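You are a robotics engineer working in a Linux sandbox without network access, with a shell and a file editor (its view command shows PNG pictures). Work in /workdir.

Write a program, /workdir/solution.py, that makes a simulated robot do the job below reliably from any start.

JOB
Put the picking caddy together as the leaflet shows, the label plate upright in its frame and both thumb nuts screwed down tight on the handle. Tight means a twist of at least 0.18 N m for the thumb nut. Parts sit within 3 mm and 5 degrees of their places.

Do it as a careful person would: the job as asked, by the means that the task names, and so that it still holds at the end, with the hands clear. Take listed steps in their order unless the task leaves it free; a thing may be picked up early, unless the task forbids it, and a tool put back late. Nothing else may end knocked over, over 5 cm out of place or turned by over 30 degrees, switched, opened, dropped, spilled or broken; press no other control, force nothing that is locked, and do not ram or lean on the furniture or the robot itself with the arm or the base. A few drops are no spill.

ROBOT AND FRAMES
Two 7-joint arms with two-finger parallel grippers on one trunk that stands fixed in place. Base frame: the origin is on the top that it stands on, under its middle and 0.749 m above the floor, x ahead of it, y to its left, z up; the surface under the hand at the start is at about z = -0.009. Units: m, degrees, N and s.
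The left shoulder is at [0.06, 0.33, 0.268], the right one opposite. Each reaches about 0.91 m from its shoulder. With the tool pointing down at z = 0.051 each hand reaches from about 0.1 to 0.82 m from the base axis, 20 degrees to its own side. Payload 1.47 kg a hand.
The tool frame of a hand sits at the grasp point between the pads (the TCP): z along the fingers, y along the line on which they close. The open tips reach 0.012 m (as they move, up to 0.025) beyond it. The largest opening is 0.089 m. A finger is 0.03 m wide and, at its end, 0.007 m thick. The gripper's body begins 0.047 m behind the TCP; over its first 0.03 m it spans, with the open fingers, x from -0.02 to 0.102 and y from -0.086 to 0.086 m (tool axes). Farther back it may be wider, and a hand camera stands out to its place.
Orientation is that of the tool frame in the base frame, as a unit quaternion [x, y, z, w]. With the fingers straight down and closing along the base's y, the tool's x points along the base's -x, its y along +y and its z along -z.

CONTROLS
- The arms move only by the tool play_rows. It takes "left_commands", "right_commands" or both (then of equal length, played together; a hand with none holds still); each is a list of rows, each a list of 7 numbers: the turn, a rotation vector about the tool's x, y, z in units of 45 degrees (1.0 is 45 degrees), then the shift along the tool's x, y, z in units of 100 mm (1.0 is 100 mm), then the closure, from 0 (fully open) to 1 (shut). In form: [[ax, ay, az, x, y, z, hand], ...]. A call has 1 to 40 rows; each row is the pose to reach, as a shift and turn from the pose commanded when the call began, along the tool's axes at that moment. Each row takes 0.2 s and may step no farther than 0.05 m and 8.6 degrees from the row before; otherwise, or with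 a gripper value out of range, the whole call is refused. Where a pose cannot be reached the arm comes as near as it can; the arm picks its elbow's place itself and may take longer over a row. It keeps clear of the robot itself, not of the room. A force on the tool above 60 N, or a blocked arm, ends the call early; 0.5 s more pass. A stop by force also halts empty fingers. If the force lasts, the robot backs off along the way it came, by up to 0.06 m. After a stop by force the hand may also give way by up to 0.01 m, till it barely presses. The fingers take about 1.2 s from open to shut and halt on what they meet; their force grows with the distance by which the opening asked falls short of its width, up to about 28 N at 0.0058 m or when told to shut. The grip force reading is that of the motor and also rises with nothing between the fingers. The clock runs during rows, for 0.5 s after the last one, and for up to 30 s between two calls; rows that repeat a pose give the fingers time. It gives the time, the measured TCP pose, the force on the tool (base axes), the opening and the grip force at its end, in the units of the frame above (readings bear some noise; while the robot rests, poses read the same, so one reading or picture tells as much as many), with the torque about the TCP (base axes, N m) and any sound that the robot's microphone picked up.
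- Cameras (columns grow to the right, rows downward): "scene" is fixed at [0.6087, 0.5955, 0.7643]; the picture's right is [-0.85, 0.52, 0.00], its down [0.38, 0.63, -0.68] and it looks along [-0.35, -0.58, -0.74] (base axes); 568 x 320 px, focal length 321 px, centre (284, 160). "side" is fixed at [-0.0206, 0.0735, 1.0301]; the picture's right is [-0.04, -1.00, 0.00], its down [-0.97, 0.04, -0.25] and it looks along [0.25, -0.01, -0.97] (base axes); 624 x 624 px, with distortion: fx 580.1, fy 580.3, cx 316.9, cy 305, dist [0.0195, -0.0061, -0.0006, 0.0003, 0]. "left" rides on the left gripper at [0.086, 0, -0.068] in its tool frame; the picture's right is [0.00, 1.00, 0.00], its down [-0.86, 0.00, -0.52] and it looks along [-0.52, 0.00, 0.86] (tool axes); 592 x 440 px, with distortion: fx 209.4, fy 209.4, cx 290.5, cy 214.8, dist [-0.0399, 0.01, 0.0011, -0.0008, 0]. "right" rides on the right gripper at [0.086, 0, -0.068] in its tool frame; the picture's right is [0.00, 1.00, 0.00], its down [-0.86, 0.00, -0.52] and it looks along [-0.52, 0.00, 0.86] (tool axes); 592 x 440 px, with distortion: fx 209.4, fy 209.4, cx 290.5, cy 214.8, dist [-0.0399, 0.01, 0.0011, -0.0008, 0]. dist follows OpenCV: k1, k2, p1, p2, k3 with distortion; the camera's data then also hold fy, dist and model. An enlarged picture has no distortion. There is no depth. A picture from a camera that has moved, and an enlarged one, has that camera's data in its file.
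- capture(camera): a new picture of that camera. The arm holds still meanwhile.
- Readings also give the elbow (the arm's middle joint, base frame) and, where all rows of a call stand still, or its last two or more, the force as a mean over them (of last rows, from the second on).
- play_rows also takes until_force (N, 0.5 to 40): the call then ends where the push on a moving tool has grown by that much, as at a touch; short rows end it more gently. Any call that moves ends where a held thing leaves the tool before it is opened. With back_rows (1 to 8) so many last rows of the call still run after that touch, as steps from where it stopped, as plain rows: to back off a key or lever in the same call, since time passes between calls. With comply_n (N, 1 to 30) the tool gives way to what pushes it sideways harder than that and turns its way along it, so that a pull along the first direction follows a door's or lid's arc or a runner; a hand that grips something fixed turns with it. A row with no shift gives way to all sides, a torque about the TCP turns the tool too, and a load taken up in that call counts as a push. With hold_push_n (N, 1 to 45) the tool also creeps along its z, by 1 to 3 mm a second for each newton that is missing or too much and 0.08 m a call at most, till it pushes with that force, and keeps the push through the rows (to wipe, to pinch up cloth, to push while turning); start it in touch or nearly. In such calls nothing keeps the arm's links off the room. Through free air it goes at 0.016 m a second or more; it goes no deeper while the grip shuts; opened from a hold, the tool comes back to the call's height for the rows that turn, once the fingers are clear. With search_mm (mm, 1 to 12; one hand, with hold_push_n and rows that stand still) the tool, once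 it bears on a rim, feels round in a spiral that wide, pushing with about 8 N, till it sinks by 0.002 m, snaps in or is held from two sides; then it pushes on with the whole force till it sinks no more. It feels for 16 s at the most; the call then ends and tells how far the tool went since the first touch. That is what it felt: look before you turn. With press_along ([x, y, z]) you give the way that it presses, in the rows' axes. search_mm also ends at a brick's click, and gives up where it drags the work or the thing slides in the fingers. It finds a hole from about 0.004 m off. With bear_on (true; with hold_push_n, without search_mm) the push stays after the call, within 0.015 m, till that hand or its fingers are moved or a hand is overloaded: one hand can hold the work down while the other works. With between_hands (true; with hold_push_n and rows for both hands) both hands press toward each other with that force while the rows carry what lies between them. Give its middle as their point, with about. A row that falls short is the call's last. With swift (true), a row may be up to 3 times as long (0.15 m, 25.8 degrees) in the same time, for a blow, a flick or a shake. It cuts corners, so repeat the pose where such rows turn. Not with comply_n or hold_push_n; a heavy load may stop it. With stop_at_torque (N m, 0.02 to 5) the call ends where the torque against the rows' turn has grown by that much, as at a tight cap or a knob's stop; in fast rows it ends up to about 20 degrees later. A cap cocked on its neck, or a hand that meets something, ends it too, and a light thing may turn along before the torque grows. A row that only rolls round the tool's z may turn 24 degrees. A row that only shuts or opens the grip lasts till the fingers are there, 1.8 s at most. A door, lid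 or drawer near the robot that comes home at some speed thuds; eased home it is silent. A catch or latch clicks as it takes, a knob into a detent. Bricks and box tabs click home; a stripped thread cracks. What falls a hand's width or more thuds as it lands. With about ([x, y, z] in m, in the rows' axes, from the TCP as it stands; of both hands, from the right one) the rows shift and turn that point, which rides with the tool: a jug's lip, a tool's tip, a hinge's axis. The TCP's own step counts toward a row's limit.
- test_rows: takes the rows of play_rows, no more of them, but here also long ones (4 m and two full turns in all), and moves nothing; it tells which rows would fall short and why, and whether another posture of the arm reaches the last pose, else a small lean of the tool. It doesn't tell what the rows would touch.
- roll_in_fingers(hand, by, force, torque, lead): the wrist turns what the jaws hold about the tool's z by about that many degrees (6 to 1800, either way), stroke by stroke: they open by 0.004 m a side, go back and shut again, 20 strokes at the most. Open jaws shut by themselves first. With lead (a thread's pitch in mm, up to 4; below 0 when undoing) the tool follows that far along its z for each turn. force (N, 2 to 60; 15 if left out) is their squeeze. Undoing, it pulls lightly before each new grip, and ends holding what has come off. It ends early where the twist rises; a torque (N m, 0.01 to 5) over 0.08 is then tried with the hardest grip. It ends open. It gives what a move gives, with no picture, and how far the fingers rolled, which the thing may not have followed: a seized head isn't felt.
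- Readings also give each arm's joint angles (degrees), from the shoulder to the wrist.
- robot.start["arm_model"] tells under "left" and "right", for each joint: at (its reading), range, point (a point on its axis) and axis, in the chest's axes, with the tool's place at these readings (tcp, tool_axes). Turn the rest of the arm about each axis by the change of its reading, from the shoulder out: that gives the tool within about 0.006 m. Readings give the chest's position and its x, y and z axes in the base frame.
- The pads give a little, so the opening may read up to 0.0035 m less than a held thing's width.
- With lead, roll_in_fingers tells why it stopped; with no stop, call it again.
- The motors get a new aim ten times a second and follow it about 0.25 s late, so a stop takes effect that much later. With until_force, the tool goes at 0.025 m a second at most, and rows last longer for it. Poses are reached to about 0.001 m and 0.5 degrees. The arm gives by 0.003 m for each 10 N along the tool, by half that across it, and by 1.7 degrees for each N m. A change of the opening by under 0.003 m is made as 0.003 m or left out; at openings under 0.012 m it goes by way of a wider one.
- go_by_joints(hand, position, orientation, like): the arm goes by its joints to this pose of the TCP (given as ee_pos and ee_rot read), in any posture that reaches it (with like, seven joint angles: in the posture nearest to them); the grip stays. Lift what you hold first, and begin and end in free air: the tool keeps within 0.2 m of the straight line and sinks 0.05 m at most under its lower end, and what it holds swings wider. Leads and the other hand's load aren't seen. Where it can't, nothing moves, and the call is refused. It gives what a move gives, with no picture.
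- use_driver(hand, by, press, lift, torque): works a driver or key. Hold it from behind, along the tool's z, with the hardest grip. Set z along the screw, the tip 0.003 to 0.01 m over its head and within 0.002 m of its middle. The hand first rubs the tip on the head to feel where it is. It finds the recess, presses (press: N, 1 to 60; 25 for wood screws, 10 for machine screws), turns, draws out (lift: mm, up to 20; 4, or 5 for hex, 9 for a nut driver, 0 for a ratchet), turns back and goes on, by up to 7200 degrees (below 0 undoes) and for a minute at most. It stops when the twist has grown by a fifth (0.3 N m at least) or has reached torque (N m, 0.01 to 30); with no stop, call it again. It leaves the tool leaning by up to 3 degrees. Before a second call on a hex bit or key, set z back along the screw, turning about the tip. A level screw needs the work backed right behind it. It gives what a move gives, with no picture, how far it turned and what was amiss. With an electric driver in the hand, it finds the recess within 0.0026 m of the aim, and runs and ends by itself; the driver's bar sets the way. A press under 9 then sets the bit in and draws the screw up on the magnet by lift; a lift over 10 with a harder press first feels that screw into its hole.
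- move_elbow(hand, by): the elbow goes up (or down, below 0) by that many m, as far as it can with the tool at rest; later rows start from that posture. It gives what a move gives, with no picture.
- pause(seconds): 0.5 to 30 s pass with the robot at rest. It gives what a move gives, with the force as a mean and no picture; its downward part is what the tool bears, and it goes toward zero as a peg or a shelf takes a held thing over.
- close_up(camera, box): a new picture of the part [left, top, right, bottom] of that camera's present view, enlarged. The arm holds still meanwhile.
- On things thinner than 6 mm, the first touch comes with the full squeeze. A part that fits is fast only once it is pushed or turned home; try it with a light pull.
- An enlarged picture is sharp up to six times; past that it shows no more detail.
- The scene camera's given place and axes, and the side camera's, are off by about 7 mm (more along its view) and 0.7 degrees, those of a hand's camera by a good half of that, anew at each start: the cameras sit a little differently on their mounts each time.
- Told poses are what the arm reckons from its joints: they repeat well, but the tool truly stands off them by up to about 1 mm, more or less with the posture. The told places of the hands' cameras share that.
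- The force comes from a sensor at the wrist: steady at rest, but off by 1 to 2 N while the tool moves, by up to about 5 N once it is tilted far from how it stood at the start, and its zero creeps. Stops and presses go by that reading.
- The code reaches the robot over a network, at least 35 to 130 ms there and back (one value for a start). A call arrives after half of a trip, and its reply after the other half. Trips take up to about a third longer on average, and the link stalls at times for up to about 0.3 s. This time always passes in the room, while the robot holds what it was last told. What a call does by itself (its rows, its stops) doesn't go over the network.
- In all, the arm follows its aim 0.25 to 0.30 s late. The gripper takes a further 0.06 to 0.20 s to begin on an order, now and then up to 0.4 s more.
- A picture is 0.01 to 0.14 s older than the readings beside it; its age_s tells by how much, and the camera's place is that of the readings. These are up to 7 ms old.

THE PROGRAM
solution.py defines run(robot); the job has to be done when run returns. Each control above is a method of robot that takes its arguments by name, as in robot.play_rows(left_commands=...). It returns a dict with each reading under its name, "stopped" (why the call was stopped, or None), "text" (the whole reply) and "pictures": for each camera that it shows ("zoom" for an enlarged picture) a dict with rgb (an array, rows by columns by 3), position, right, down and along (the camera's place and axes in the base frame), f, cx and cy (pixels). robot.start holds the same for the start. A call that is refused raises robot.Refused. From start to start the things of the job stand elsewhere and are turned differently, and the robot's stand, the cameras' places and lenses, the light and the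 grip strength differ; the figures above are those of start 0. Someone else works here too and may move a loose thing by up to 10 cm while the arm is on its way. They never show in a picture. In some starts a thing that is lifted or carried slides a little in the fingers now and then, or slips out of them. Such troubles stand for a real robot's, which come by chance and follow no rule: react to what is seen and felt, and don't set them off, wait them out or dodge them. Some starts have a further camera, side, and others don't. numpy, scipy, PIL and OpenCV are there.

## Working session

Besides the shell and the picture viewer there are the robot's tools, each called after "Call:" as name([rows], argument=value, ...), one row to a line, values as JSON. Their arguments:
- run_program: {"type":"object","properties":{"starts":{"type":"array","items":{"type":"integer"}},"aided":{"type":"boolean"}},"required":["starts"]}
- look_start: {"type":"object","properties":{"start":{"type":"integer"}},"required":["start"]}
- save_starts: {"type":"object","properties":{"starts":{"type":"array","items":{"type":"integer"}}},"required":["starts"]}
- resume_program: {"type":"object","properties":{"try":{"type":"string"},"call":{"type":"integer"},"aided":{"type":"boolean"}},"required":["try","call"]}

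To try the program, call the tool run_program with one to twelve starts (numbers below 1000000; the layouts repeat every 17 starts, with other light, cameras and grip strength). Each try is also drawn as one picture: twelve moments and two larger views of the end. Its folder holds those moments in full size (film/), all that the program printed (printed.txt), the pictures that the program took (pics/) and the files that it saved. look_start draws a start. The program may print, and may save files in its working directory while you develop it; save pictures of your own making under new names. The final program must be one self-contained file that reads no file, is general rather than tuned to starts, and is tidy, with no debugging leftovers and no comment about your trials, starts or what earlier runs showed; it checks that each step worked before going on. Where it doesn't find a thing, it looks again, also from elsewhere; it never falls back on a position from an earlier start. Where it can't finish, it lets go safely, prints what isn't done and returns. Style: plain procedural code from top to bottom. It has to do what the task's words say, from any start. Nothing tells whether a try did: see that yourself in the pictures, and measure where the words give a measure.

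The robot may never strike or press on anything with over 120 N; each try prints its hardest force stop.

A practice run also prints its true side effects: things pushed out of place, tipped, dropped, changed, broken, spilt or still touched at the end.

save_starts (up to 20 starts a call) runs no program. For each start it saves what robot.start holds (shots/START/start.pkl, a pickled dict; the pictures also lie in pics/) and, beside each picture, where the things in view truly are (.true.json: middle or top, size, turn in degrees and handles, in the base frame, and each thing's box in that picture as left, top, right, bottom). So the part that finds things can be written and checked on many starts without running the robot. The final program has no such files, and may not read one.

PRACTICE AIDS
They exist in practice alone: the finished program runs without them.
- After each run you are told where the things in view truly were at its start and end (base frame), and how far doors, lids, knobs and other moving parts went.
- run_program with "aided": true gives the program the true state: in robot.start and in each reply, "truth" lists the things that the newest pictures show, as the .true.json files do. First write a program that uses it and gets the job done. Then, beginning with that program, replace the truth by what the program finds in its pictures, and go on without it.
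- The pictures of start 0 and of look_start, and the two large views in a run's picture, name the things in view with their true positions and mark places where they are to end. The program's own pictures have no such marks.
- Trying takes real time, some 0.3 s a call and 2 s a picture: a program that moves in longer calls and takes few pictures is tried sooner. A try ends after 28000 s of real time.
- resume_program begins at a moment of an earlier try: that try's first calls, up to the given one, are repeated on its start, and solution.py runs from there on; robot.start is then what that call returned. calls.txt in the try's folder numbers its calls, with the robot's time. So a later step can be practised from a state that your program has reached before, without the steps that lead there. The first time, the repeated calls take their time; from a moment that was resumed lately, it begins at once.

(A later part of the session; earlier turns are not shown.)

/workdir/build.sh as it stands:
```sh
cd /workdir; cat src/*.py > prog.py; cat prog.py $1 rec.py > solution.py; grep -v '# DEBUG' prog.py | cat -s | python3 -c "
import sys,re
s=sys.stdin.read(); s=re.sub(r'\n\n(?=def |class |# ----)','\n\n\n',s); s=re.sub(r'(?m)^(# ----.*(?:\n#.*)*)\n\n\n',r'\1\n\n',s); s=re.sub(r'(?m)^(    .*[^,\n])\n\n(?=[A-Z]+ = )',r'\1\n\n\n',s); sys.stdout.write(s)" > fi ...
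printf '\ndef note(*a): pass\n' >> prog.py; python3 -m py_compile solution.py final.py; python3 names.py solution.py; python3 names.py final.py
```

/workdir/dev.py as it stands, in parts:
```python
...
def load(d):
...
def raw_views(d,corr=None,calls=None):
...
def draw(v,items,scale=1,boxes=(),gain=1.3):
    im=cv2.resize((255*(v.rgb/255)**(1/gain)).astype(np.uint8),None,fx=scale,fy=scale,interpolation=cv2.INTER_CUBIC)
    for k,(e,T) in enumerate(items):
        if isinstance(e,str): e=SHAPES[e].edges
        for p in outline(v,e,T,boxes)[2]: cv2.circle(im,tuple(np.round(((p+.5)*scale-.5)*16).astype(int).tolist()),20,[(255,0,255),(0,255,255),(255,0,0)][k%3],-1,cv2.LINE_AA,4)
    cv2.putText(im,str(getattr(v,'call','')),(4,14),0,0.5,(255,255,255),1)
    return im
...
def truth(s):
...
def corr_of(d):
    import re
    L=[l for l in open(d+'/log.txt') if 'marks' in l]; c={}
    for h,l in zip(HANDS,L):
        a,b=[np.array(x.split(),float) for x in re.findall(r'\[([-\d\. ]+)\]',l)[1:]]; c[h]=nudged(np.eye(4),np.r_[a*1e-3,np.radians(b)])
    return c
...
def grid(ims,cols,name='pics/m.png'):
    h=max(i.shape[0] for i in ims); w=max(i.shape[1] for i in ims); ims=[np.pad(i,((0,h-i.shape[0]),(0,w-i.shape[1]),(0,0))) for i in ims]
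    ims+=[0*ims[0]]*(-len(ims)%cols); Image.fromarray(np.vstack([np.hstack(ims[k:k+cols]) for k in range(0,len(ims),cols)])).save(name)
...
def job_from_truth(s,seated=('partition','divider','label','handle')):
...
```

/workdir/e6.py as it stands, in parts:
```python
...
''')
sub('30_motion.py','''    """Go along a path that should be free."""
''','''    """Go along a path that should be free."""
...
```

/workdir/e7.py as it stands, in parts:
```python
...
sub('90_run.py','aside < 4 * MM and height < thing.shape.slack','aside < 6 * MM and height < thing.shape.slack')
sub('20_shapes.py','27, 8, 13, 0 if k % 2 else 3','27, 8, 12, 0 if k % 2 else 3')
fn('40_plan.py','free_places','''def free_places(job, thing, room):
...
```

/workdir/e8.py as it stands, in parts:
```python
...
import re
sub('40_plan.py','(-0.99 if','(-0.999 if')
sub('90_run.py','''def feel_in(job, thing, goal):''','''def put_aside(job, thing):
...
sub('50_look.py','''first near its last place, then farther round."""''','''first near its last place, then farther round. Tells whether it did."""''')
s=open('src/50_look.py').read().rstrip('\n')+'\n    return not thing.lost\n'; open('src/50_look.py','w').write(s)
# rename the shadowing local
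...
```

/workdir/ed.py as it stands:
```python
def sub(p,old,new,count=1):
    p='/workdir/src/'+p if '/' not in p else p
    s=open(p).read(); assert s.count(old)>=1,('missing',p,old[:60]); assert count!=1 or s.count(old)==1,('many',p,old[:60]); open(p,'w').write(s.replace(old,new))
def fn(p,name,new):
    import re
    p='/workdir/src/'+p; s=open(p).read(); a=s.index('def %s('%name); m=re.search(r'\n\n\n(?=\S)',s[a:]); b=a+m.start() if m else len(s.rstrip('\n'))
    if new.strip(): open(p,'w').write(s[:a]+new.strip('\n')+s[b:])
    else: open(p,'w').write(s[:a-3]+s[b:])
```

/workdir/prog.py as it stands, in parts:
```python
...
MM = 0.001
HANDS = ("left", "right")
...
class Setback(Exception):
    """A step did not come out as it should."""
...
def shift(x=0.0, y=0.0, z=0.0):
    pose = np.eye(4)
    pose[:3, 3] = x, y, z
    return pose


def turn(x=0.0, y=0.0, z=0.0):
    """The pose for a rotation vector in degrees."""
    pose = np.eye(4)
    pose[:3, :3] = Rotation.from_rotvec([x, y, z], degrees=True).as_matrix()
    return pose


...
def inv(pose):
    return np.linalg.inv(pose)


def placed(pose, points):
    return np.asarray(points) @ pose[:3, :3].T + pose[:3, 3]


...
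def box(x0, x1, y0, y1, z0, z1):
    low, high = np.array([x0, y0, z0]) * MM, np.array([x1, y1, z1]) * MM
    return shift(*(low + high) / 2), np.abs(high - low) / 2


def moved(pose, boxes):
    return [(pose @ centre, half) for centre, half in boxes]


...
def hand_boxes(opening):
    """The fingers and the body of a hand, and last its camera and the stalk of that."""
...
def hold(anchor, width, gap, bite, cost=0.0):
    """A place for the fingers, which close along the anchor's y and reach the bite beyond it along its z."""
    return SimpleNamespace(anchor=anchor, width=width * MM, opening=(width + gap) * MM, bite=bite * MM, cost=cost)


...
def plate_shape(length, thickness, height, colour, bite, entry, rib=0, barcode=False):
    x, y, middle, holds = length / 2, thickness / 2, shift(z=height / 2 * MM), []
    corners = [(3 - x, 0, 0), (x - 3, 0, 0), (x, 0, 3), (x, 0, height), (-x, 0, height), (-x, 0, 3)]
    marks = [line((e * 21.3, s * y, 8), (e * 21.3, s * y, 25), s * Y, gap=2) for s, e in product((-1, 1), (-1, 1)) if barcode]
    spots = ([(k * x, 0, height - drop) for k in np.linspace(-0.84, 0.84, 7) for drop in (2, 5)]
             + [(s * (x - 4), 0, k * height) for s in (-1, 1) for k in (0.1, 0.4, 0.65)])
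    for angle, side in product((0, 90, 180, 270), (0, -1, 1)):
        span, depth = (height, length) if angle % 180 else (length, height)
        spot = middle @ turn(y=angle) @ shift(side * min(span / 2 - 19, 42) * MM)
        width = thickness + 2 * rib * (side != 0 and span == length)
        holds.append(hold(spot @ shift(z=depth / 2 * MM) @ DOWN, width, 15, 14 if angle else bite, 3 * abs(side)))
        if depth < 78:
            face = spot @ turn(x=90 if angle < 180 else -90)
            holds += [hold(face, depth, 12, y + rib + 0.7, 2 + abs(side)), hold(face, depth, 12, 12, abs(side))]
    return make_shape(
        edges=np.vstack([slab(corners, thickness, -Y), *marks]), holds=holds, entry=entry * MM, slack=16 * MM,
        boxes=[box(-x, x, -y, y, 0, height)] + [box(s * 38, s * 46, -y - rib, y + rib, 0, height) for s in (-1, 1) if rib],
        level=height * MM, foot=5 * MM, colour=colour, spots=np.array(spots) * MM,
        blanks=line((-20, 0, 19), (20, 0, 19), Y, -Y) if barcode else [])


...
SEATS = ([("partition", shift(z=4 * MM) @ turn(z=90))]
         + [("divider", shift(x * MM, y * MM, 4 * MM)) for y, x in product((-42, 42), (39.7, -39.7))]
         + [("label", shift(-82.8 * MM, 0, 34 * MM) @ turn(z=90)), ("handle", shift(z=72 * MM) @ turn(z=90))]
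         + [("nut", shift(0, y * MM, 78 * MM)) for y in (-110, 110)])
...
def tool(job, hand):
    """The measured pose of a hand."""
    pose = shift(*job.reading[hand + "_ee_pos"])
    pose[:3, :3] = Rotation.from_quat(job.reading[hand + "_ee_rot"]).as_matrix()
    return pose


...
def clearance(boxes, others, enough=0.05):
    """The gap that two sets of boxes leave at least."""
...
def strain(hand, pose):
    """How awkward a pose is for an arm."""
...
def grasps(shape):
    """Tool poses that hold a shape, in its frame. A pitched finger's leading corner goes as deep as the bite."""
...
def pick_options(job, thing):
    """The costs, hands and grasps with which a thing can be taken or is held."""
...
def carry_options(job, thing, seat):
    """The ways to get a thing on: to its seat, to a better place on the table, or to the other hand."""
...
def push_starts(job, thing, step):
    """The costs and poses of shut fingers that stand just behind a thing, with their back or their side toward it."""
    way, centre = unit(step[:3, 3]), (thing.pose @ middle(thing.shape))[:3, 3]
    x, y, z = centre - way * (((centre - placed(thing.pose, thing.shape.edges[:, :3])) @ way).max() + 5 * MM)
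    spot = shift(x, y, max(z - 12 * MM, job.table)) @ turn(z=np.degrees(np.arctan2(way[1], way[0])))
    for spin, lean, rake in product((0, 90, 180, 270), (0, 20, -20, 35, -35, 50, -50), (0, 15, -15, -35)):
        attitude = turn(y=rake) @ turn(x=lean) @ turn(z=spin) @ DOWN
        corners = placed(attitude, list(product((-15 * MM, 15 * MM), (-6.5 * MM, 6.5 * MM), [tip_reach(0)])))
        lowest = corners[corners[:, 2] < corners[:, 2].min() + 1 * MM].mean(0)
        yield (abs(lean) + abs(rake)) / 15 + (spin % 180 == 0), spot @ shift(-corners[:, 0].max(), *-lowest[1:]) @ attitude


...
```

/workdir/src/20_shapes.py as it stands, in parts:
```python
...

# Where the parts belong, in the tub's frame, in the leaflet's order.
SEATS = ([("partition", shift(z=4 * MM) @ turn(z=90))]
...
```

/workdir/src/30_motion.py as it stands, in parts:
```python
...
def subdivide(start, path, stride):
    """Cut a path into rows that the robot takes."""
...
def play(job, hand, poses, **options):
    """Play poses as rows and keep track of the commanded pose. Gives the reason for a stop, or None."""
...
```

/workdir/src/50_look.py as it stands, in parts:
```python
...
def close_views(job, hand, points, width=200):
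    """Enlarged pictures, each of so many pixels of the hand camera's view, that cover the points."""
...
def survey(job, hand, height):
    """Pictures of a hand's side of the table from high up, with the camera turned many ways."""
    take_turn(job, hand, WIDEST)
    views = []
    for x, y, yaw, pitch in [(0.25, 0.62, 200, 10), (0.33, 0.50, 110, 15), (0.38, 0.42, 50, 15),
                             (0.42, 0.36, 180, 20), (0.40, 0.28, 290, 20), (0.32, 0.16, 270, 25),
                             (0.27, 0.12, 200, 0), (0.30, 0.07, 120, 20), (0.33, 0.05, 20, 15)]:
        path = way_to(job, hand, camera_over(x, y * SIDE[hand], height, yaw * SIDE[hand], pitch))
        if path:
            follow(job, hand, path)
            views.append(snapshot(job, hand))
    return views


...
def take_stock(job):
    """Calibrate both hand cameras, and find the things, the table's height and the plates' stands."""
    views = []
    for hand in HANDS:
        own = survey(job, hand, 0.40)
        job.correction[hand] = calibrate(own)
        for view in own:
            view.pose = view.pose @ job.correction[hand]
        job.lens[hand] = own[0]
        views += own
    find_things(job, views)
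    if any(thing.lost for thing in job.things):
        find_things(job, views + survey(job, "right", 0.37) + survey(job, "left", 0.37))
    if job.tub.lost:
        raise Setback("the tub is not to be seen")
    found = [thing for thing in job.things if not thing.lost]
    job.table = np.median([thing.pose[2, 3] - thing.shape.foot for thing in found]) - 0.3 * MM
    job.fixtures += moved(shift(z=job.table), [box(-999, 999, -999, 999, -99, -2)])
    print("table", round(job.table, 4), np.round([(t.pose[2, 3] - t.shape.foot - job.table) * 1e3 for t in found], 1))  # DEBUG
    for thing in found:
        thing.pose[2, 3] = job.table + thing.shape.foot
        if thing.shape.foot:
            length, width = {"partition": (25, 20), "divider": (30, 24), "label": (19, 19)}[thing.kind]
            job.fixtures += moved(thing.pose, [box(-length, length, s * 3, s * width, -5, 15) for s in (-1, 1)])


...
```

View /workdir/pics/m.png

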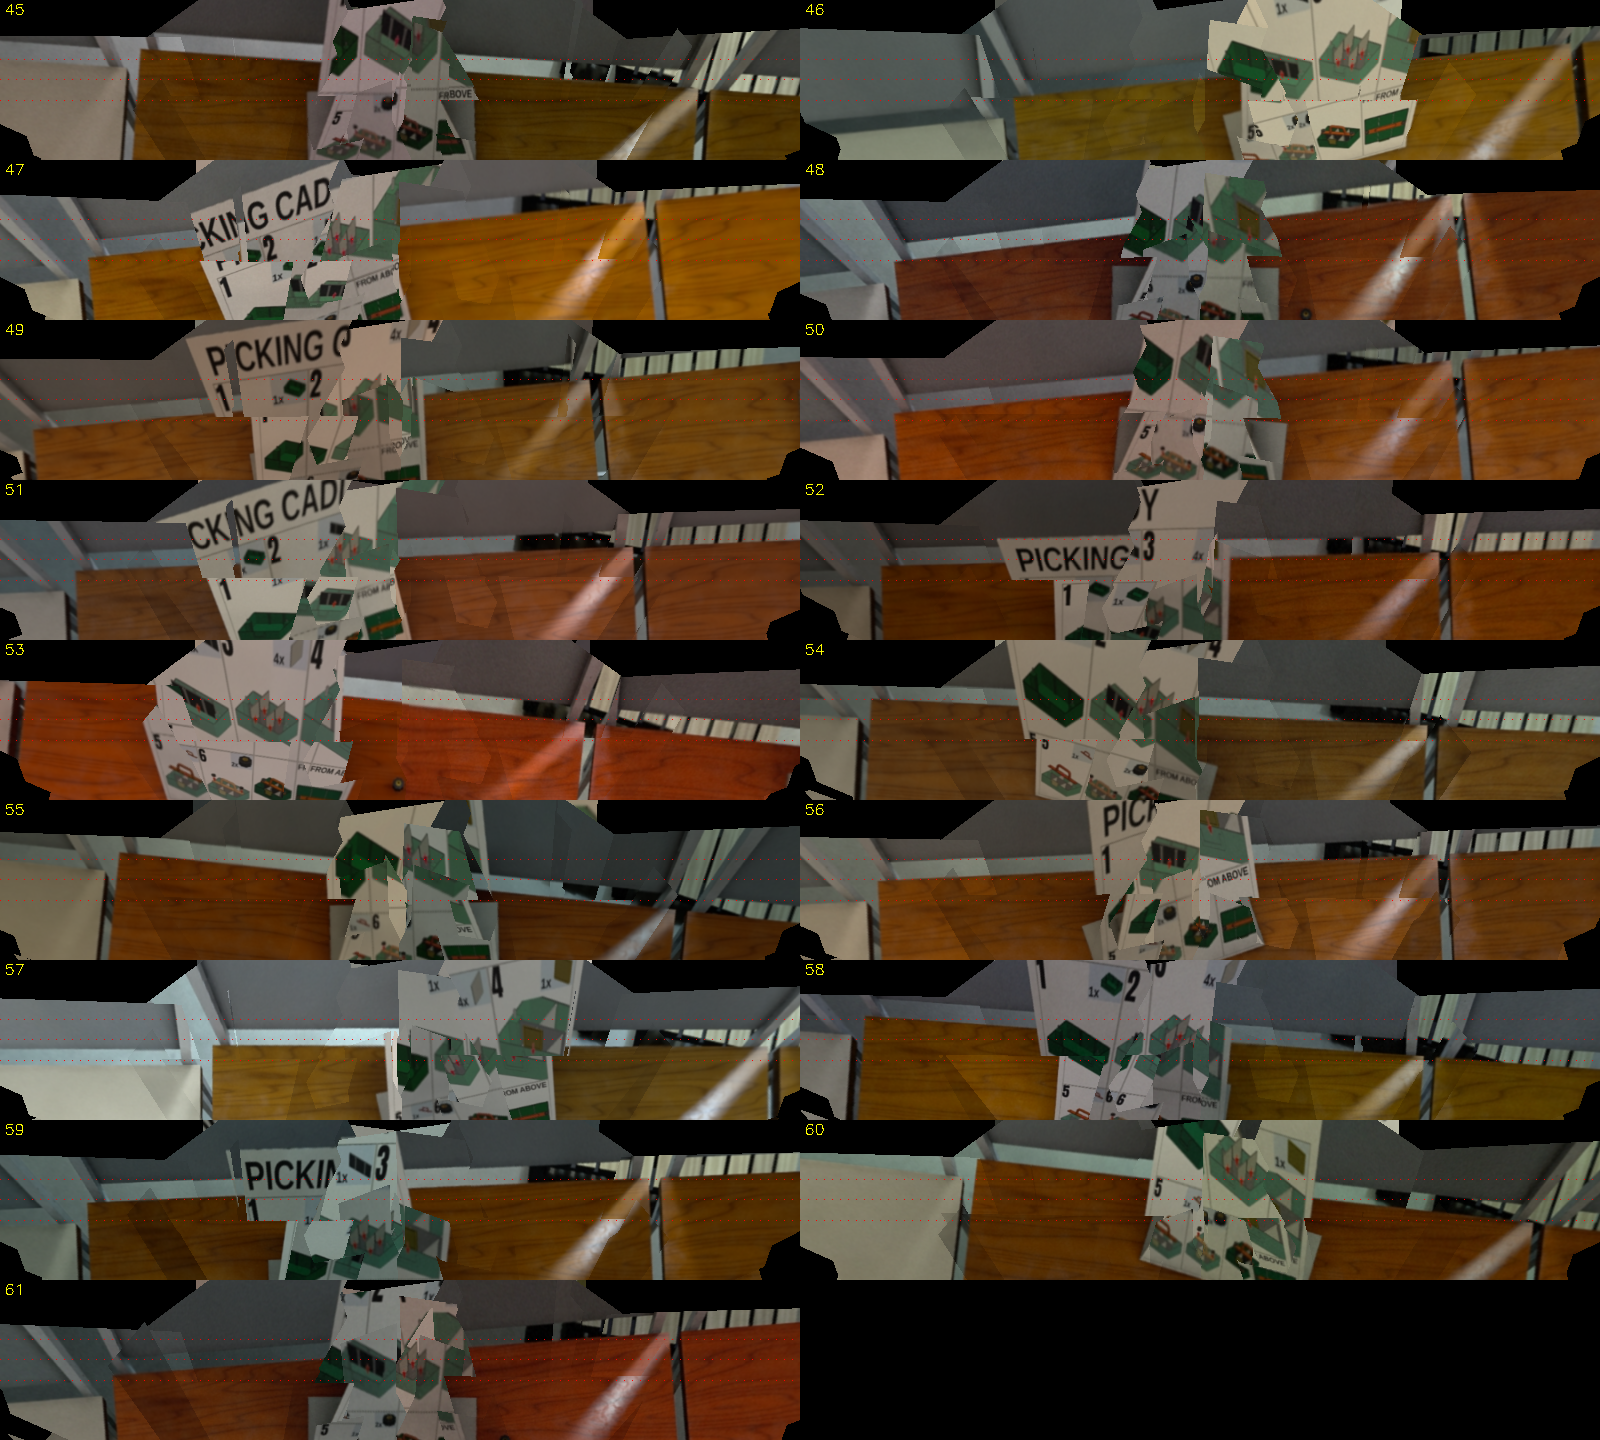

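```bash
cd /workdir && cat > t37.py <<'E'
from dev import *
import sys
def corners(boxes): return np.vstack([placed(c,np.array(list(product((-1,1),repeat=3)))*h) for c,h in boxes])
for d in sorted(glob.glob('runs/02[3-7]_start*')):
    if not os.path.exists(d+'/rec.pkl'): continue
    s=int(d.split('start')[1]); T=truth(s)['tub'][0]
    if T[0,0]<0: T=T@turn(z=180)
    start,log=pickle.load(open(d+'/rec.pkl','rb')); far=[]; stops=[]; side=[]
    for n,(name,a,r) in enumerate(log,1):
        if isinstance(r,dict) and 'left_ee_pos' in r and name=='play_rows':
            h='left' if 'left_commands' in a else 'right'
            P=placed(inv(T),corners(moved(tool(SimpleNamespace(reading=r),h),hand_boxes(r[h+'_width']))))
            p=P[P[:,0].argmax()]; far.append((p[0],p[1],p[2],r[h+'_force'][0])); side+= [P[:,1].min(),P[:,1].max()]
            if abs(r[h+'_force'][0])>15 and p[0]>0.4 or 'limit' in (r['stopped'] or ''): stops.append(np.round(far[-1],3).tolist())
    print(d,np.round(max(far),3),np.round([min(side),max(side)],2),stops[:5])
E
OMP_NUM_THREADS=1 python3 t37.py | awk '{print}' | cut -c1-260
```

```text
runs/024_start11 [ 0.474 -0.536  0.312  0.2  ] [-0.79  0.8 ] []
runs/024_start12 [0.382 0.449 0.468 0.5  ] [-0.54  1.07] []
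runs/024_start13 [ 0.319 -0.386  0.298  0.3  ] [-0.82  0.76] []
runs/024_start14 [ 0.442 -0.297  0.281 -5.3  ] [-0.79  0.79] []
runs/024_start15 [0.317 0.325 0.585 0.   ] [-0.97  0.64] []
runs/024_start3 [ 0.36  -0.183  0.502  0.2  ] [-0.95  0.63] []
runs/024_start4 [ 0.339 -0.56   0.584  0.2  ] [-0.85  0.73] []
runs/024_start5 [0.504 0.162 0.299 0.4  ] [-0.87  0.71] []
runs/024_start6 [ 0.372 -0.177  0.287  0.3  ] [-0.57  1.02] []
runs/024_start7 [ 0.324 -0.22   0.526 -0.3  ] [-0.97  0.61] []
runs/025_start45 [ 0.317 -0.203  0.123  0.2  ] [-0.79  0.8 ] []
runs/025_start46 [ 0.333  0.779  0.585 -1.1  ] [-0.51  1.07] []
runs/025_start47 [0.295 0.466 0.587 0.1  ] [-0.82  0.76] []
runs/025_start48 [ 0.34  -0.337  0.158  0.4  ] [-0.79  0.79] []
runs/025_start49 [ 0.316  0.325  0.585 -0.2  ] [-0.97  0.64] []
runs/025_start50 [ 0.286  0.483  0.583 -0.4  ] [-0.81  0.77] []
runs/025_start51 [ 0.365 -0.283  0.173 -0.1  ] [-0.89  0.7 ] []
runs/025_start52 [ 0.281  0.436  0.589 -0.2  ] [-0.89  0.71] []
runs/025_start53 [ 0.389 -0.24   0.129  0.2  ] [-1.09  0.5 ] []
runs/025_start54 [ 0.291 -0.15   0.502  0.1  ] [-0.95  0.63] []
runs/025_start55 [ 0.34  -0.56   0.585 -0.3  ] [-0.85  0.73] []
runs/025_start56 [ 0.273  0.435  0.583 -0.2  ] [-0.88  0.71] []
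runs/026_start57 [0.288 0.762 0.588 0.3  ] [-0.57  1.02] []
runs/026_start58 [ 0.319 -0.687  0.583  0.2  ] [-0.97  0.62] []
runs/026_start59 [0.273 0.463 0.58  0.1  ] [-0.85  0.74] []
runs/026_start60 [ 0.306 -0.42   0.582  0.2  ] [-0.72  0.86] []
runs/026_start61 [ 0.362 -0.301  0.174 -0.4  ] [-0.77  0.81] []
runs/026_start62 [ 0.318 -0.203  0.122  0.1  ] [-0.79  0.8 ] []
runs/026_start63 [ 0.335  0.778  0.584 -0.2  ] [-0.51  1.07] []
runs/026_start64 [0.296 0.467 0.586 0.1  ] [-0.82  0.76] []
runs/026_start65 [ 0.34  -0.342  0.368  0.2  ] [-0.79  0.79] []
runs/026_start66 [0.317 0.326 0.585 0.   ] [-0.97  0.64] []
runs/026_start67 [0.285 0.484 0.584 0.   ] [-0.81  0.77] []
runs/026_start68 [ 0.364 -0.285  0.137  0.1  ] [-0.89  0.7 ] []
runs/027_start0 [ 0.405 -0.157  0.261 -1.5  ] [-0.89  0.7 ] []
runs/027_start1 [0.279 0.437 0.589 0.1  ] [-0.89  0.71] []
runs/027_start10 [ 0.49  -0.207  0.277 -0.9  ] [-0.77  0.81] []
runs/027_start14 [  0.513   0.201   0.297 -45.   ] [-0.79  0.79] [[0.512, 0.2, 0.326, -1.7], [0.512, 0.201, 0.297, -2.3], [0.513, 0.201, 0.298, -47.1], [0.512, 0.199, 0.298, -47.2], [0.512, 0.201, 0.297, -47.7]]
runs/027_start16 [0.323 0.201 0.25  0.3  ] [-0.81  0.77] []
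runs/027_start2 [ 0.454 -0.569  0.314 -0.3  ] [-1.09  0.5 ] []
runs/027_start5 [ 0.504  0.161  0.298 -0.2  ] [-0.87  0.72] []
runs/027_start6 [0.289 0.76  0.588 0.1  ] [-0.57  1.02] []
runs/027_start8 [ 0.479 -0.197  0.215 -0.3  ] [-0.85  0.74] []
```

```bash
cd /workdir && cp -r src src_v6 && cat ed.py && python3 - <<'E'
from ed import *
sub('src/50_look.py','''    job.fixtures += moved(shift(z=job.table), [box(-999, 999, -999, 999, -99, -2)])
''','''    job.fixtures += moved(shift(z=job.table), [TABLE]) + moved(job.tub.pose, [WALL])
''') if False else None
E
sed -n '/plan nut/,$p' runs/027_start2/log.txt | cut -c1-200 | head -90; cat t25.py t28.py
```

```text
def sub(p,old,new,count=1):
    p='/workdir/src/'+p if '/' not in p else p
    s=open(p).read(); assert s.count(old)>=1,('missing',p,old[:60]); assert count!=1 or s.count(old)==1,('many',p,old[:60]); open(p,'w').write(s.replace(old,new))
def fn(p,name,new):
    import re
    p='/workdir/src/'+p; s=open(p).read(); a=s.index('def %s('%name); m=re.search(r'\n\n\n(?=\S)',s[a:]); b=a+m.start() if m else len(s.rstrip('\n'))
    if new.strip(): open(p,'w').write(s[:a]+new.strip('\n')+s[b:])
    else: open(p,'w').write(s[:a-3]+s[b:])
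[852]  plan nut left seat0.4 [  0.61 -31.7    0.02 159.02  -0.     0.  ] [  0.3  -30.56   0.1  136.51   0.    -0.  ] 1 0.027 [ 0.  0. 16.]
[860]   refit nut  2 [ 1.5 -1.1 -0.1] [-0.  -0.  -0.7] 0.64 0.88
[862]   gripped 0.0265 [0.0, 0.2, 0.1] [0.1 0.6 0.5]
[865]    DROP 15 16
[866] Setback with the nut: it slipped out of the fingers
[879]   search [ 0.32  0.17 -0.01] 4 [0.42, 0.3, 0.29]
[891]   verify [0.257 0.192 0.007] 4 [0.28, 0.26]
[903]   search [ 0.36  0.25 -0.01] 4 [0.63, 0.62, 0.49]
[915]   verify [ 0.534  0.058 -0.001] 4 [0.63, 0.38]
[915]   located (0.53,0.06,-0.00)t2/0.63
[919]  plan nut left seat0.4 [  0.55 -29.79   0.02 196.36  -1.42   0.74] [  0.3  -30.56   0.1   91.51   0.    -0.  ] 1 0.027 [ 0.  0. 16.]
[927]   refit nut  2 [0.1 0.1 0.4] [ 1.1 -0.9 -0.6] 0.63 0.9
[929]   gripped 0.0265 [0.3, 0.0, -0.1] [ 0.3  0.5 -0.3]
[934]   refit tub  2 [ 0.6 -1.2 -0. ] [ 0.   0.  -0.1] 0.57 0.94
[935]   refit nut held 1 [-0.   0.5  0.3] [-0.  0.  0.] 0.67 0.82
[936]   spy hover [-0.9  0.8  0.8] tilt 0 in tub [   0.1 -107.8  122.1]
[937]   down [0.  0.  5.2] [0.3, 0.2, 0.5] [-0.03, 0.04, 0.01]
[944]   refit nut  2 [ 0.3 -0.1  5.4] [-0.   0.  -0.1] 0.61 0.88
[945]   spy in [-0.4  1.2  0.4] tilt 0 in tub [  -0.8 -108.9   91.1]
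[948]  plan nut left seat0.3 [  0.31 -30.67   0.1  136.43   0.    -0.  ] [  0.31 -30.73   0.1  181.58   0.    -0.  ] 1 0.027 [ 0.  0. 16.]
[955]   refit nut  2 [0.1 0.3 0.2] [ 0. -0. -0.] 0.61 0.85
[957]   gripped 0.0265 [0.3, 0.7, 0.2] [ 0.4  0.  -0.1]
[958]   roll ['fingers rolled: 1060.0', 'strokes: 7']
[959]   roll ['fingers rolled: 900.0', 'strokes: 6']
[960]   roll ['fingers rolled: 216.0', 'strokes: 4', 'stopped: the twist at the wrist rose to the torque asked for']
[967]   refit nut  2 [ 0.5 -1.5  0.1] [  0.    0.  -15.7] 0.63 0.86
[968]   spy in [-1.  -0.2  1.1] tilt 0 in tub [   0.1 -107.8   85.1]
[971]  plan nut left seat0.5 [  0.31 -30.43   0.1  165.54   0.    -0.  ] [  0.31 -30.73   0.1  226.58   0.    -0.  ] 1 0.027 [ 0.  0. 16.]
[978]   refit nut  2 [-0.   0.6 -0.8] [ 0.   0.  -0.1] 0.65 0.85
[980]   gripped 0.0265 [-0.7, -2.4, 0.3] [-0.5 -0.1  0.6]
[981]   roll ['fingers rolled: 1.0', 'strokes: 2', 'stopped: the twist at the wrist rose to the torque asked for']
[988]   refit nut  2 [-1.1 -2.  -0.7] [ -0.   -0.  -19.9] 0.63 0.85
[989]   spy in [0.5 0.5 0.2] tilt 0 in tub [   1.2 -108.7   85.1]
[989] DONE nut
[992]  plan nut left seat0.3 [  0.51 -33.75   0.02 172.31   0.     0.  ] [  0.29  12.21   0.1  228.64   0.    -0.  ] 1 0.027 [ 0.  0. 16.]
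[1000]   refit nut  2 [-0.5  2.3 -0.1] [ 0.   0.  -0.2] 0.03 0.61
[1000] Setback with the nut: it is not where it was
[1014]   search [ 0.49  0.04 -0.01] 4 [0.27, 0.26, 0.18]
[1026]   search [ 0.36  0.   -0.01] 4 [0.22, 0.21, 0.19]
[1038]   search [ 0.62  0.   -0.01] 4 [0.21, 0.18, 0.16]
[1050]   search [ 0.36  0.25 -0.01] 4 [0.4, 0.24, 0.22]
[1063]   verify [0.258 0.19  0.007] 4 [0.31, 0.29]
[1077]   search [ 0.62  0.25 -0.01] 4 [0.27, 0.26, 0.25]
[1089]   search [ 0.36 -0.25 -0.01] 4 [0.39, 0.39, 0.38]
[1106]   verify [ 0.506 -0.437  0.004] 4 [0.12, 0.07]
[1118]   search [ 0.62 -0.25 -0.01] 4 [0.23, 0.23, 0.22]
[1131]   search [ 0.1   0.   -0.01] 4 [0.24, 0.22, 0.21]
[1169]   search [ 0.1   0.25 -0.01] 4 [0.2, 0.2, 0.19]
[1183]   search [ 0.36  0.5  -0.01] 4 [0.34, 0.24, 0.23]
[1196]   verify [0.368 0.338 0.064] 4 [0.13, 0.12]
[1209]   search [ 0.62  0.5  -0.01] 4 [0.22, 0.21, 0.2]
[1274]   search [ 0.1  -0.25 -0.01] 3 [0.31, 0.27, 0.27]
[1290]   search [ 0.36 -0.5  -0.01] 4 [0.24, 0.24, 0.24]
[1290]   located (0.26,0.19,0.01)t88/0.31
[1290] No hand can get at the nut.
[1290] FAILED nut
[1292] The caddy is put together.
from t21 import *
# list the search cases with a true lost thing in range, and what the run found
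out=[]; seen=set()
for c in list(cases('017*'))+list(cases('019*')):
    tr=lost_truth(c); key=(c.d,c.kind,tuple(tuple(np.round(t['centre'],2)) for t in tr))
    if not tr or key in seen: continue
    seen.add(key); sh=SHAPES[c.kind]
    err=lambda q: min(np.linalg.norm((q@middle(sh))[:3,3]-t['centre'])*1e3 for t in tr)
    c.tr=tr; out.append(c)
    if c.kind=='nut' or not c.likely or err(c.likely[0][1])>8: print(c.d[5:],c.call,c.kind,len(c.C),[(t['centre'],t['tilt']) for t in tr],'%.2f e%.0f'%(c.likely[0][0],err(c.likely[0][1])) if c.likely else '')
pickle.dump(out,open('pos.pkl','wb')); print(len(out))
from t21 import *
kinds=sys.argv[2:]; part=int(sys.argv[1])
for i,c in enumerate([c for c in pickle.load(open('pos.pkl','rb')) if c.kind in kinds or not kinds]):
    if i%2!=part: continue
    sh=SHAPES[c.kind]; V=raw_views(c.d,corr_of(c.d),c.C); t0=time.time()
    err=lambda q: min(np.linalg.norm((q@middle(sh))[:3,3]-t['centre'])*1e3 for t in c.tr)
    R=ranked(sh,find_fallen(sh,V,c.point,0.18,c.boxes,c.taken),V,c.boxes,c.taken)
    g=max([m for m,p in R if err(p)<8]+[0]); b=max([(m,(p@middle(sh))[:3,3].round(2).tolist()) for m,p in R if err(p)>=8]+[(0,[])])
    if kinds or g<.45 or b[0]>.7*g: print(c.d[5:],c.call,c.kind,[t['tilt'] for t in c.tr],'%.2f vs %.2f'%(g,b[0]),b[1],'%.0fs'%(time.time()-t0),flush=True)
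```

```bash
cd /workdir && python3 - <<'E'
from ed import *
sub('50_look.py','''    job.fixtures += moved(shift(z=job.table), [box(-999, 999, -999, 999, -99, -2)])
''','''    job.fixtures += moved(shift(z=job.table), [TABLE]) + moved(job.tub.pose, [WALL])
''')
sub('20_shapes.py','''# Where the parts belong''','''# The table under its own height, and the wall behind it in the tub's frame.
TABLE = box(-999, 999, -999, 999, -99, -2)
WALL = box(485, 600, -1500, 1500, 0, 999)

# Where the parts belong''')
sub('50_look.py','''            if path:
                follow(job, hand, path)
                views += close_views(job, hand, points, int(np.clip(750 * spread / height, 150, 400)))
                visited.add(k)
''','''            if path and not try_path(job, hand, path):
                views += close_views(job, hand, points, int(np.clip(750 * spread / height, 150, 400)))
                visited.add(k)
''')
fn('30_motion.py','follow','''
def try_path(job, hand, path, stride=0.035, **options):
    """Go along a path. Gives the reason for a stop, or None."""
    job.trail[hand] += [job.aim[hand]] + path[:-1]
    return play(job, hand, subdivide(job.aim[hand], path, stride) + [path[-1]], **options)


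def follow(job, hand, path, stride=0.035, **options):
    """Go along a path that should be free."""
    stop = try_path(job, hand, path, stride, **options)
    if stop:
        raise Setback(stop)
''')
E
sh build.sh; OMP_NUM_THREADS=1 python3 mock.py 5 divider nut | tail -8; sed -n '/DROP/,$p' runs/027_start8/log.txt | cut -c1-170 | head -40
```

```text
  gripped 0.027 [0.0, 0.0, 0.0] [ 0. -0. -0.]
  roll ['']
 plan nut left seat1.6 [  0.26 -31.17   0.1  191.67  -0.     0.  ] [  0.26 -31.17   0.1  146.67   0.     0.  ] 1 0.027 [ 0.  0. 16.]
  gripped 0.027 [0.0, 0.0, 0.0] [-0. -0.  0.]
  roll ['']
DONE nut
The caddy is put together.
calls 487 pics 156 rows 2410 cpu 35
[83]    DROP 2 15
[84] Setback with the partition: it slipped out of the fingers
[97]   search [ 0.39 -0.18 -0.  ] 4 [0.51, 0.41, 0.35]
[109]   verify [ 0.355 -0.181  0.018] 4 [0.48, 0.46]
[109]   located (0.36,-0.18,0.02)t109/0.48
[113]  nudge partition right 5.6 [  0.31  44.87   0.03 180.13  10.61  10.61] [ 0.021 -0.021]
[117]   touch [ 0.5  0.3 -2.5] [-0.2, -0.2, -0.1]
[118]   pushed [ 0.4  0.3 -1.9] [-0.1, -0.2, 0.7]
[133]   search [ 0.38 -0.2  -0.  ] 4 [0.47, 0.47, 0.47]
[146]   verify [ 0.513 -0.059  0.   ] 4 [0.41, 0.39]
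[158]   search [ 0.36 -0.25 -0.  ] 4 [0.44, 0.34, 0.29]
[171]   verify [ 0.356 -0.183  0.018] 4 [0.51, 0.5]
[171]   located (0.36,-0.18,0.02)t109/0.51
[175]  nudge partition right 4.7 [  0.29  42.7    0.03 197.3   -0.     0.  ] [ 0.026 -0.015]
[179]   touch [ 0.2 -0.1 -3. ] [0.0, -0.3, 0.3]
[180]   pushed [ 0.5  0.3 -1.5] [-1.0, 0.7, 2.9]
[195]   search [ 0.38 -0.2  -0.  ] 4 [0.67, 0.66, 0.45]
[207]   verify [ 0.359 -0.183  0.019] 4 [0.7, 0.68]
[207]   located (0.36,-0.18,0.02)t111/0.70
[213]  nudge partition left 4.9 [  0.51 -65.1    0.03 125.1    0.    -0.  ] [ 0.026 -0.015]
[215]    play  3.2 0.5 [-0.5, -0.1, 0.1] 0.0 []
[217]   touch [ 0.   0.2 -3.9] [0.1, -0.2, 0.1]
[218]   pushed [ 0.1  0.3 -2.1] [-0.2, -0.1, 0.3]
[233]   search [ 0.39 -0.2  -0.  ] 4 [0.77, 0.75, 0.5]
[245]   verify [ 0.361 -0.181  0.019] 4 [0.78, 0.75]
[245]   located (0.36,-0.18,0.02)t110/0.78
[249]  nudge partition left 5.7 [  0.5  -62.49   0.03 107.49  10.61  10.61] [ 0.021 -0.021]
[253]   touch [-0.1 -0.1 -3.1] [0.0, -0.4, -0.6]
[254]   pushed [ 0.7  0.2 -2.7] [-0.3, -0.6, -0.4]
[269]   search [ 0.38 -0.2  -0.  ] 4 [0.73, 0.73, 0.48]
[281]   verify [ 0.36  -0.181  0.019] 4 [0.77, 0.75]
[281]   located (0.36,-0.18,0.02)t110/0.77
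[285]  nudge partition left 7.0 [  0.5  -63.24   0.04 110.9   -4.13  24.47] [ 0.021 -0.021]
[289]   touch [ 0.2 -0.1 -2.6] [0.3, -0.1, -0.7]
[290]   pushed [ 0.7  0.2 -1.9] [0.5, -0.4, -0.7]
[305]   search [ 0.38 -0.2  -0.  ] 4 [0.73, 0.72, 0.48]
[317]   verify [ 0.36  -0.181  0.019] 4 [0.72, 0.7]
[317]   located (0.36,-0.18,0.02)t110/0.72
[321]  nudge partition left 7.6 [  0.49 -62.83   0.03 197.83  10.61  10.61] [ 0.021 -0.021]
[325]   touch [ 0.   0.2 -2.8] [-0.1, -0.1, -0.3]
```

```bash
cd /workdir && ls runs/027_start8/film; python3 - <<'E'
from dev import *
N=[n for n in pickle.load(open('runs/027_start8/notes.pkl','rb')) if n[1]=='verify']
n=N[0]; V=raw_views('runs/027_start8',corr_of('runs/027_start8'),set(n[3]))
grid([draw(v,[('partition',n[5][0][1])]) for v in V[:4]],2)
E
```

```text
00_0s.png
01_50s.png
02_96s.png
03_179s.png
04_266s.png
05_374s.png
06_581s.png
07_807s.png
08_1058s.png
09_1241s.png
10_1459s.png
11_1674s.png
```

View /workdir/pics/m.png

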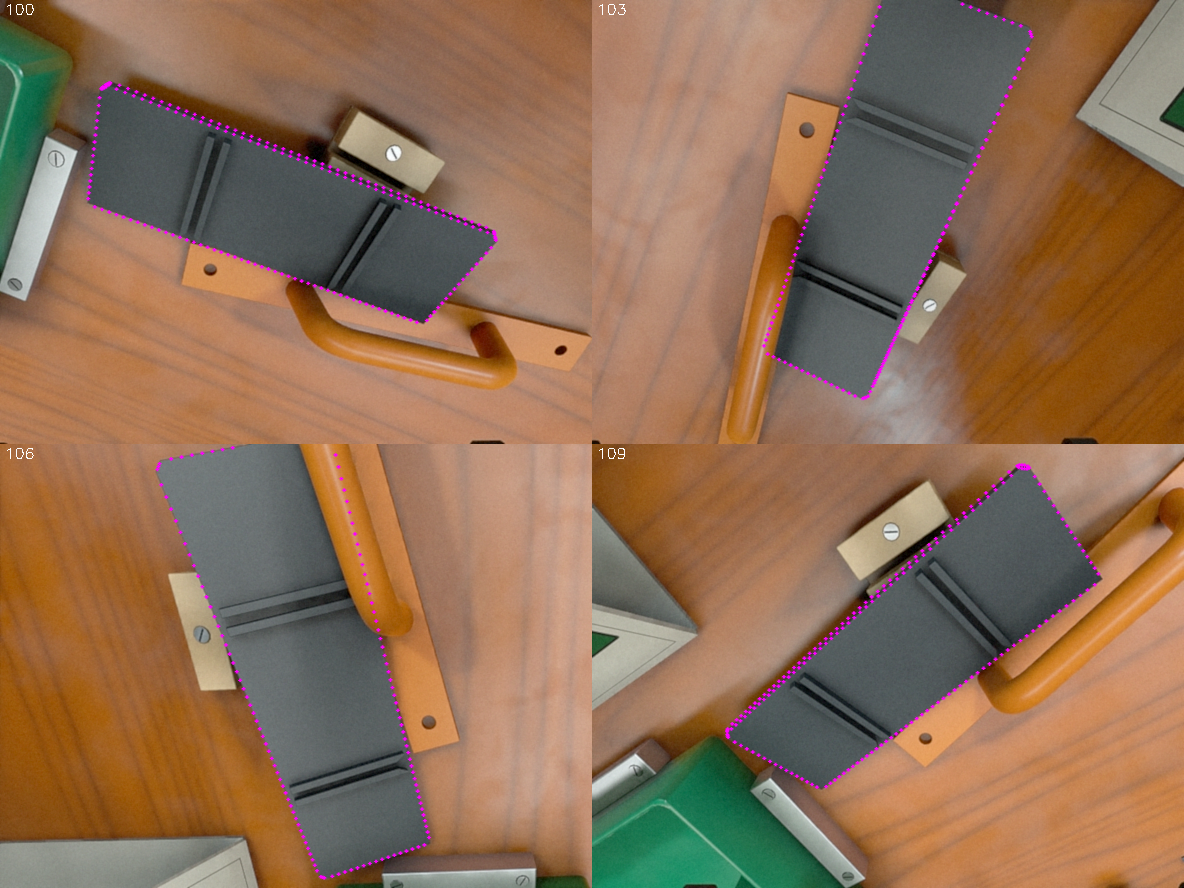

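```bash
cd /workdir && cat > t38.py <<'E'
from dev import *
import prog as P
N=[n for n in pickle.load(open('runs/027_start8/notes.pkl','rb')) if n[1]=='verify']
for n in N[0],N[3],N[5]:
    job=job_from_truth(8,()); t=[t for t in job.things if t.kind=='partition'][0]; t.pose=n[5][0][1]
    job.fixtures=n[4]; job.things=[t]
    O=pick_options(job,t); print(len(O),[(round(c,1),h,round(g.bite*1e3,1),(g.anchor[:3,3]*1e3).round()) for c,h,g in O[:4]])
    C=carry_options(job,t,SEATS[0][1]); print(len(C),[(round(o.cost),o.purpose) for o in C[:3]])
E
OMP_NUM_THREADS=1 python3 t38.py; python3 - <<'E'
from ed import *
sub('20_shapes.py','''            holds += [hold(face, depth, 12, y + rib + 0.7, 2 + abs(side)), hold(face, depth, 12, 12, abs(side))]
''','''            holds += [hold(face, depth, 12, reach, (12 - reach) / 3 + abs(side)) for reach in {12, y + rib + 0.7, y + 0.7}]
''')
sub('40_plan.py','''    x, y, z = centre - way * (((centre - placed(thing.pose, thing.shape.edges[:, :3])) @ way).max() + 5 * MM)
''','''    spokes = centre - placed(thing.pose, thing.shape.edges[:, :3])
    x, y, z = centre - way * ((spokes[np.abs(spokes @ np.cross(way, Z)) < 20 * MM] @ way).max() + 5 * MM)
''')
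E
OMP_NUM_THREADS=1 python3 t38.py
```

```text
0 []
0 []
0 []
0 []
0 []
0 []
0 []
0 []
0 []
0 []
0 []
0 []
```

```bash
cd /workdir && cat >> t38.py <<'E'
res=[]
for g in grasps(t.shape):
    pose=t.pose@g.pose
    if pose[2,2]<0.2:
        B=moved(pose,hand_boxes(g.opening)); gaps=[(clearance([b],[o]),i,j) for i,b in enumerate(B) for j,o in enumerate(job.fixtures) if np.linalg.norm(o[0][:3,3]-pose[:3,3])<0.45]
        gap,i,j=min(gaps); res.append((round(gap*1e3,1),i,job.fixtures[j][0][:3,3].round(2).tolist(),round(g.width*1e3),round(g.bite*1e3,1),(g.anchor[:3,3]*1e3).round().tolist(),round(g.cost,1),[round(strain(h,pose),1) for h in HANDS]))
for r in sorted(res,reverse=True)[:14]: print(r)
print(t.pose.round(3), placed(t.pose,t.shape.edges[:,:3])[:,2].min(), job.table)
E
OMP_NUM_THREADS=1 python3 t38.py | sed 's/np.float64//g'
```

```text
0 []
0 []
0 []
0 []
0 []
0 []
((12.7), 5, [0.34, -0.27, 0.06], 4, 14.0, [98.0, 0.0, 19.0], 9.5, [(33.0), (0.2)])
((12.7), 0, [0.34, -0.27, 0.06], 4, 14.0, [98.0, 0.0, 19.0], 9.5, [(33.5), (0.0)])
((11.9), 0, [0.34, -0.27, 0.06], 4, 14.0, [98.0, 0.0, 19.0], 6.8, [(39.5), (0.0)])
((10.9), 5, [0.34, -0.27, 0.06], 4, 14.0, [98.0, 0.0, 19.0], 8.2, [(36.4), (0.2)])
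((10.9), 0, [0.34, -0.27, 0.06], 4, 14.0, [98.0, 0.0, 19.0], 8.2, [(36.8), (0.0)])
((8.7), 13, [0.34, -0.27, 0.0], 4, 14.0, [98.0, 0.0, 19.0], 6.8, [(39.2), (0.3)])
((6.3), 11, [0.34, -0.27, 0.0], 4, 14.0, [98.0, 0.0, 19.0], 5.2, [(40.2), (0.0)])
((4.8), 5, [0.34, -0.27, 0.0], 4, 14.0, [98.0, 0.0, 34.0], 6.5, [(32.3), (0.0)])
((4.8), 0, [0.34, -0.27, 0.0], 4, 14.0, [98.0, 0.0, 34.0], 6.5, [(31.7), (0.2)])
((2.8), 5, [0.34, -0.27, 0.0], 4, 14.0, [98.0, 0.0, 34.0], 3.8, [(38.5), (0.0)])
((2.8), 0, [0.34, -0.27, 0.0], 4, 14.0, [98.0, 0.0, 34.0], 3.8, [(38.1), (0.3)])
((2.2), 5, [0.34, -0.27, 0.0], 4, 14.0, [98.0, 0.0, 34.0], 5.2, [(35.7), (0.0)])
((2.2), 0, [0.34, -0.27, 0.0], 4, 14.0, [98.0, 0.0, 34.0], 5.2, [(35.2), (0.2)])
((1.9), 13, [0.34, -0.27, 0.0], 4, 14.0, [98.0, 0.0, 34.0], 2.2, [(39.1), (0.4)])
[[ 0.139 -0.345 -0.928  0.391]
 [-0.987  0.024 -0.157 -0.176]
 [ 0.076  0.938 -0.337  0.031]
 [ 0.     0.     0.     1.   ]] -0.0009024588358495997 -0.001
```

```bash
cd /workdir && sed -i 's/<0.45\]/<0.6]/' t38.py && OMP_NUM_THREADS=1 python3 t38.py | sed 's/np.float64//g' | tail -n +7
```

```text
((-1.7), 5, [0.34, -0.27, 0.0], 67, 2.7, [0.0, 0.0, 34.0], 3.1, [(0.0), (0.5)])
((-1.7), 0, [0.34, -0.27, 0.0], 67, 2.7, [0.0, 0.0, 34.0], 3.1, [(3.5), (0.0)])
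((-3.7), 5, [0.34, -0.27, 0.0], 67, 2.7, [-42.0, 0.0, 34.0], 4.1, [(0.0), (0.6)])
((-3.7), 0, [0.34, -0.27, 0.0], 67, 2.7, [-42.0, 0.0, 34.0], 4.1, [(3.4), (0.0)])
((-6.3), 9, [0.0, 0.0, -0.05], 4, 14.0, [0.0, 0.0, 0.0], 2.2, [(12.9), (0.0)])
((-6.3), 4, [0.0, 0.0, -0.05], 4, 14.0, [0.0, 0.0, 0.0], 2.2, [(12.3), (0.3)])
((-6.4), 5, [0.34, -0.27, 0.0], 67, 7.7, [0.0, 0.0, 34.0], 1.4, [(0.0), (0.5)])
((-6.4), 0, [0.34, -0.27, 0.0], 67, 7.7, [0.0, 0.0, 34.0], 1.4, [(3.5), (0.0)])
((-6.8), 5, [0.33, -0.21, 0.03], 67, 2.7, [42.0, 0.0, 34.0], 4.1, [(0.0), (0.5)])
((-6.8), 0, [0.33, -0.21, 0.03], 67, 2.7, [42.0, 0.0, 34.0], 4.1, [(3.6), (0.3)])
((-6.9), 9, [0.0, 0.0, -0.05], 4, 14.0, [0.0, 0.0, 0.0], 1.0, [(9.7), (0.0)])
((-6.9), 4, [0.0, 0.0, -0.05], 4, 14.0, [0.0, 0.0, 0.0], 1.0, [(8.9), (0.2)])
((-7.3), 9, [0.0, 0.0, -0.05], 4, 14.0, [0.0, 0.0, 0.0], 3.8, [(16.7), (0.0)])
((-7.3), 4, [0.0, 0.0, -0.05], 4, 14.0, [0.0, 0.0, 0.0], 3.8, [(16.2), (0.3)])
[[ 0.139 -0.345 -0.928  0.391]
 [-0.987  0.024 -0.157 -0.176]
 [ 0.076  0.938 -0.337  0.031]
 [ 0.     0.     0.     1.   ]] -0.0009024588358495997 -0.001
```

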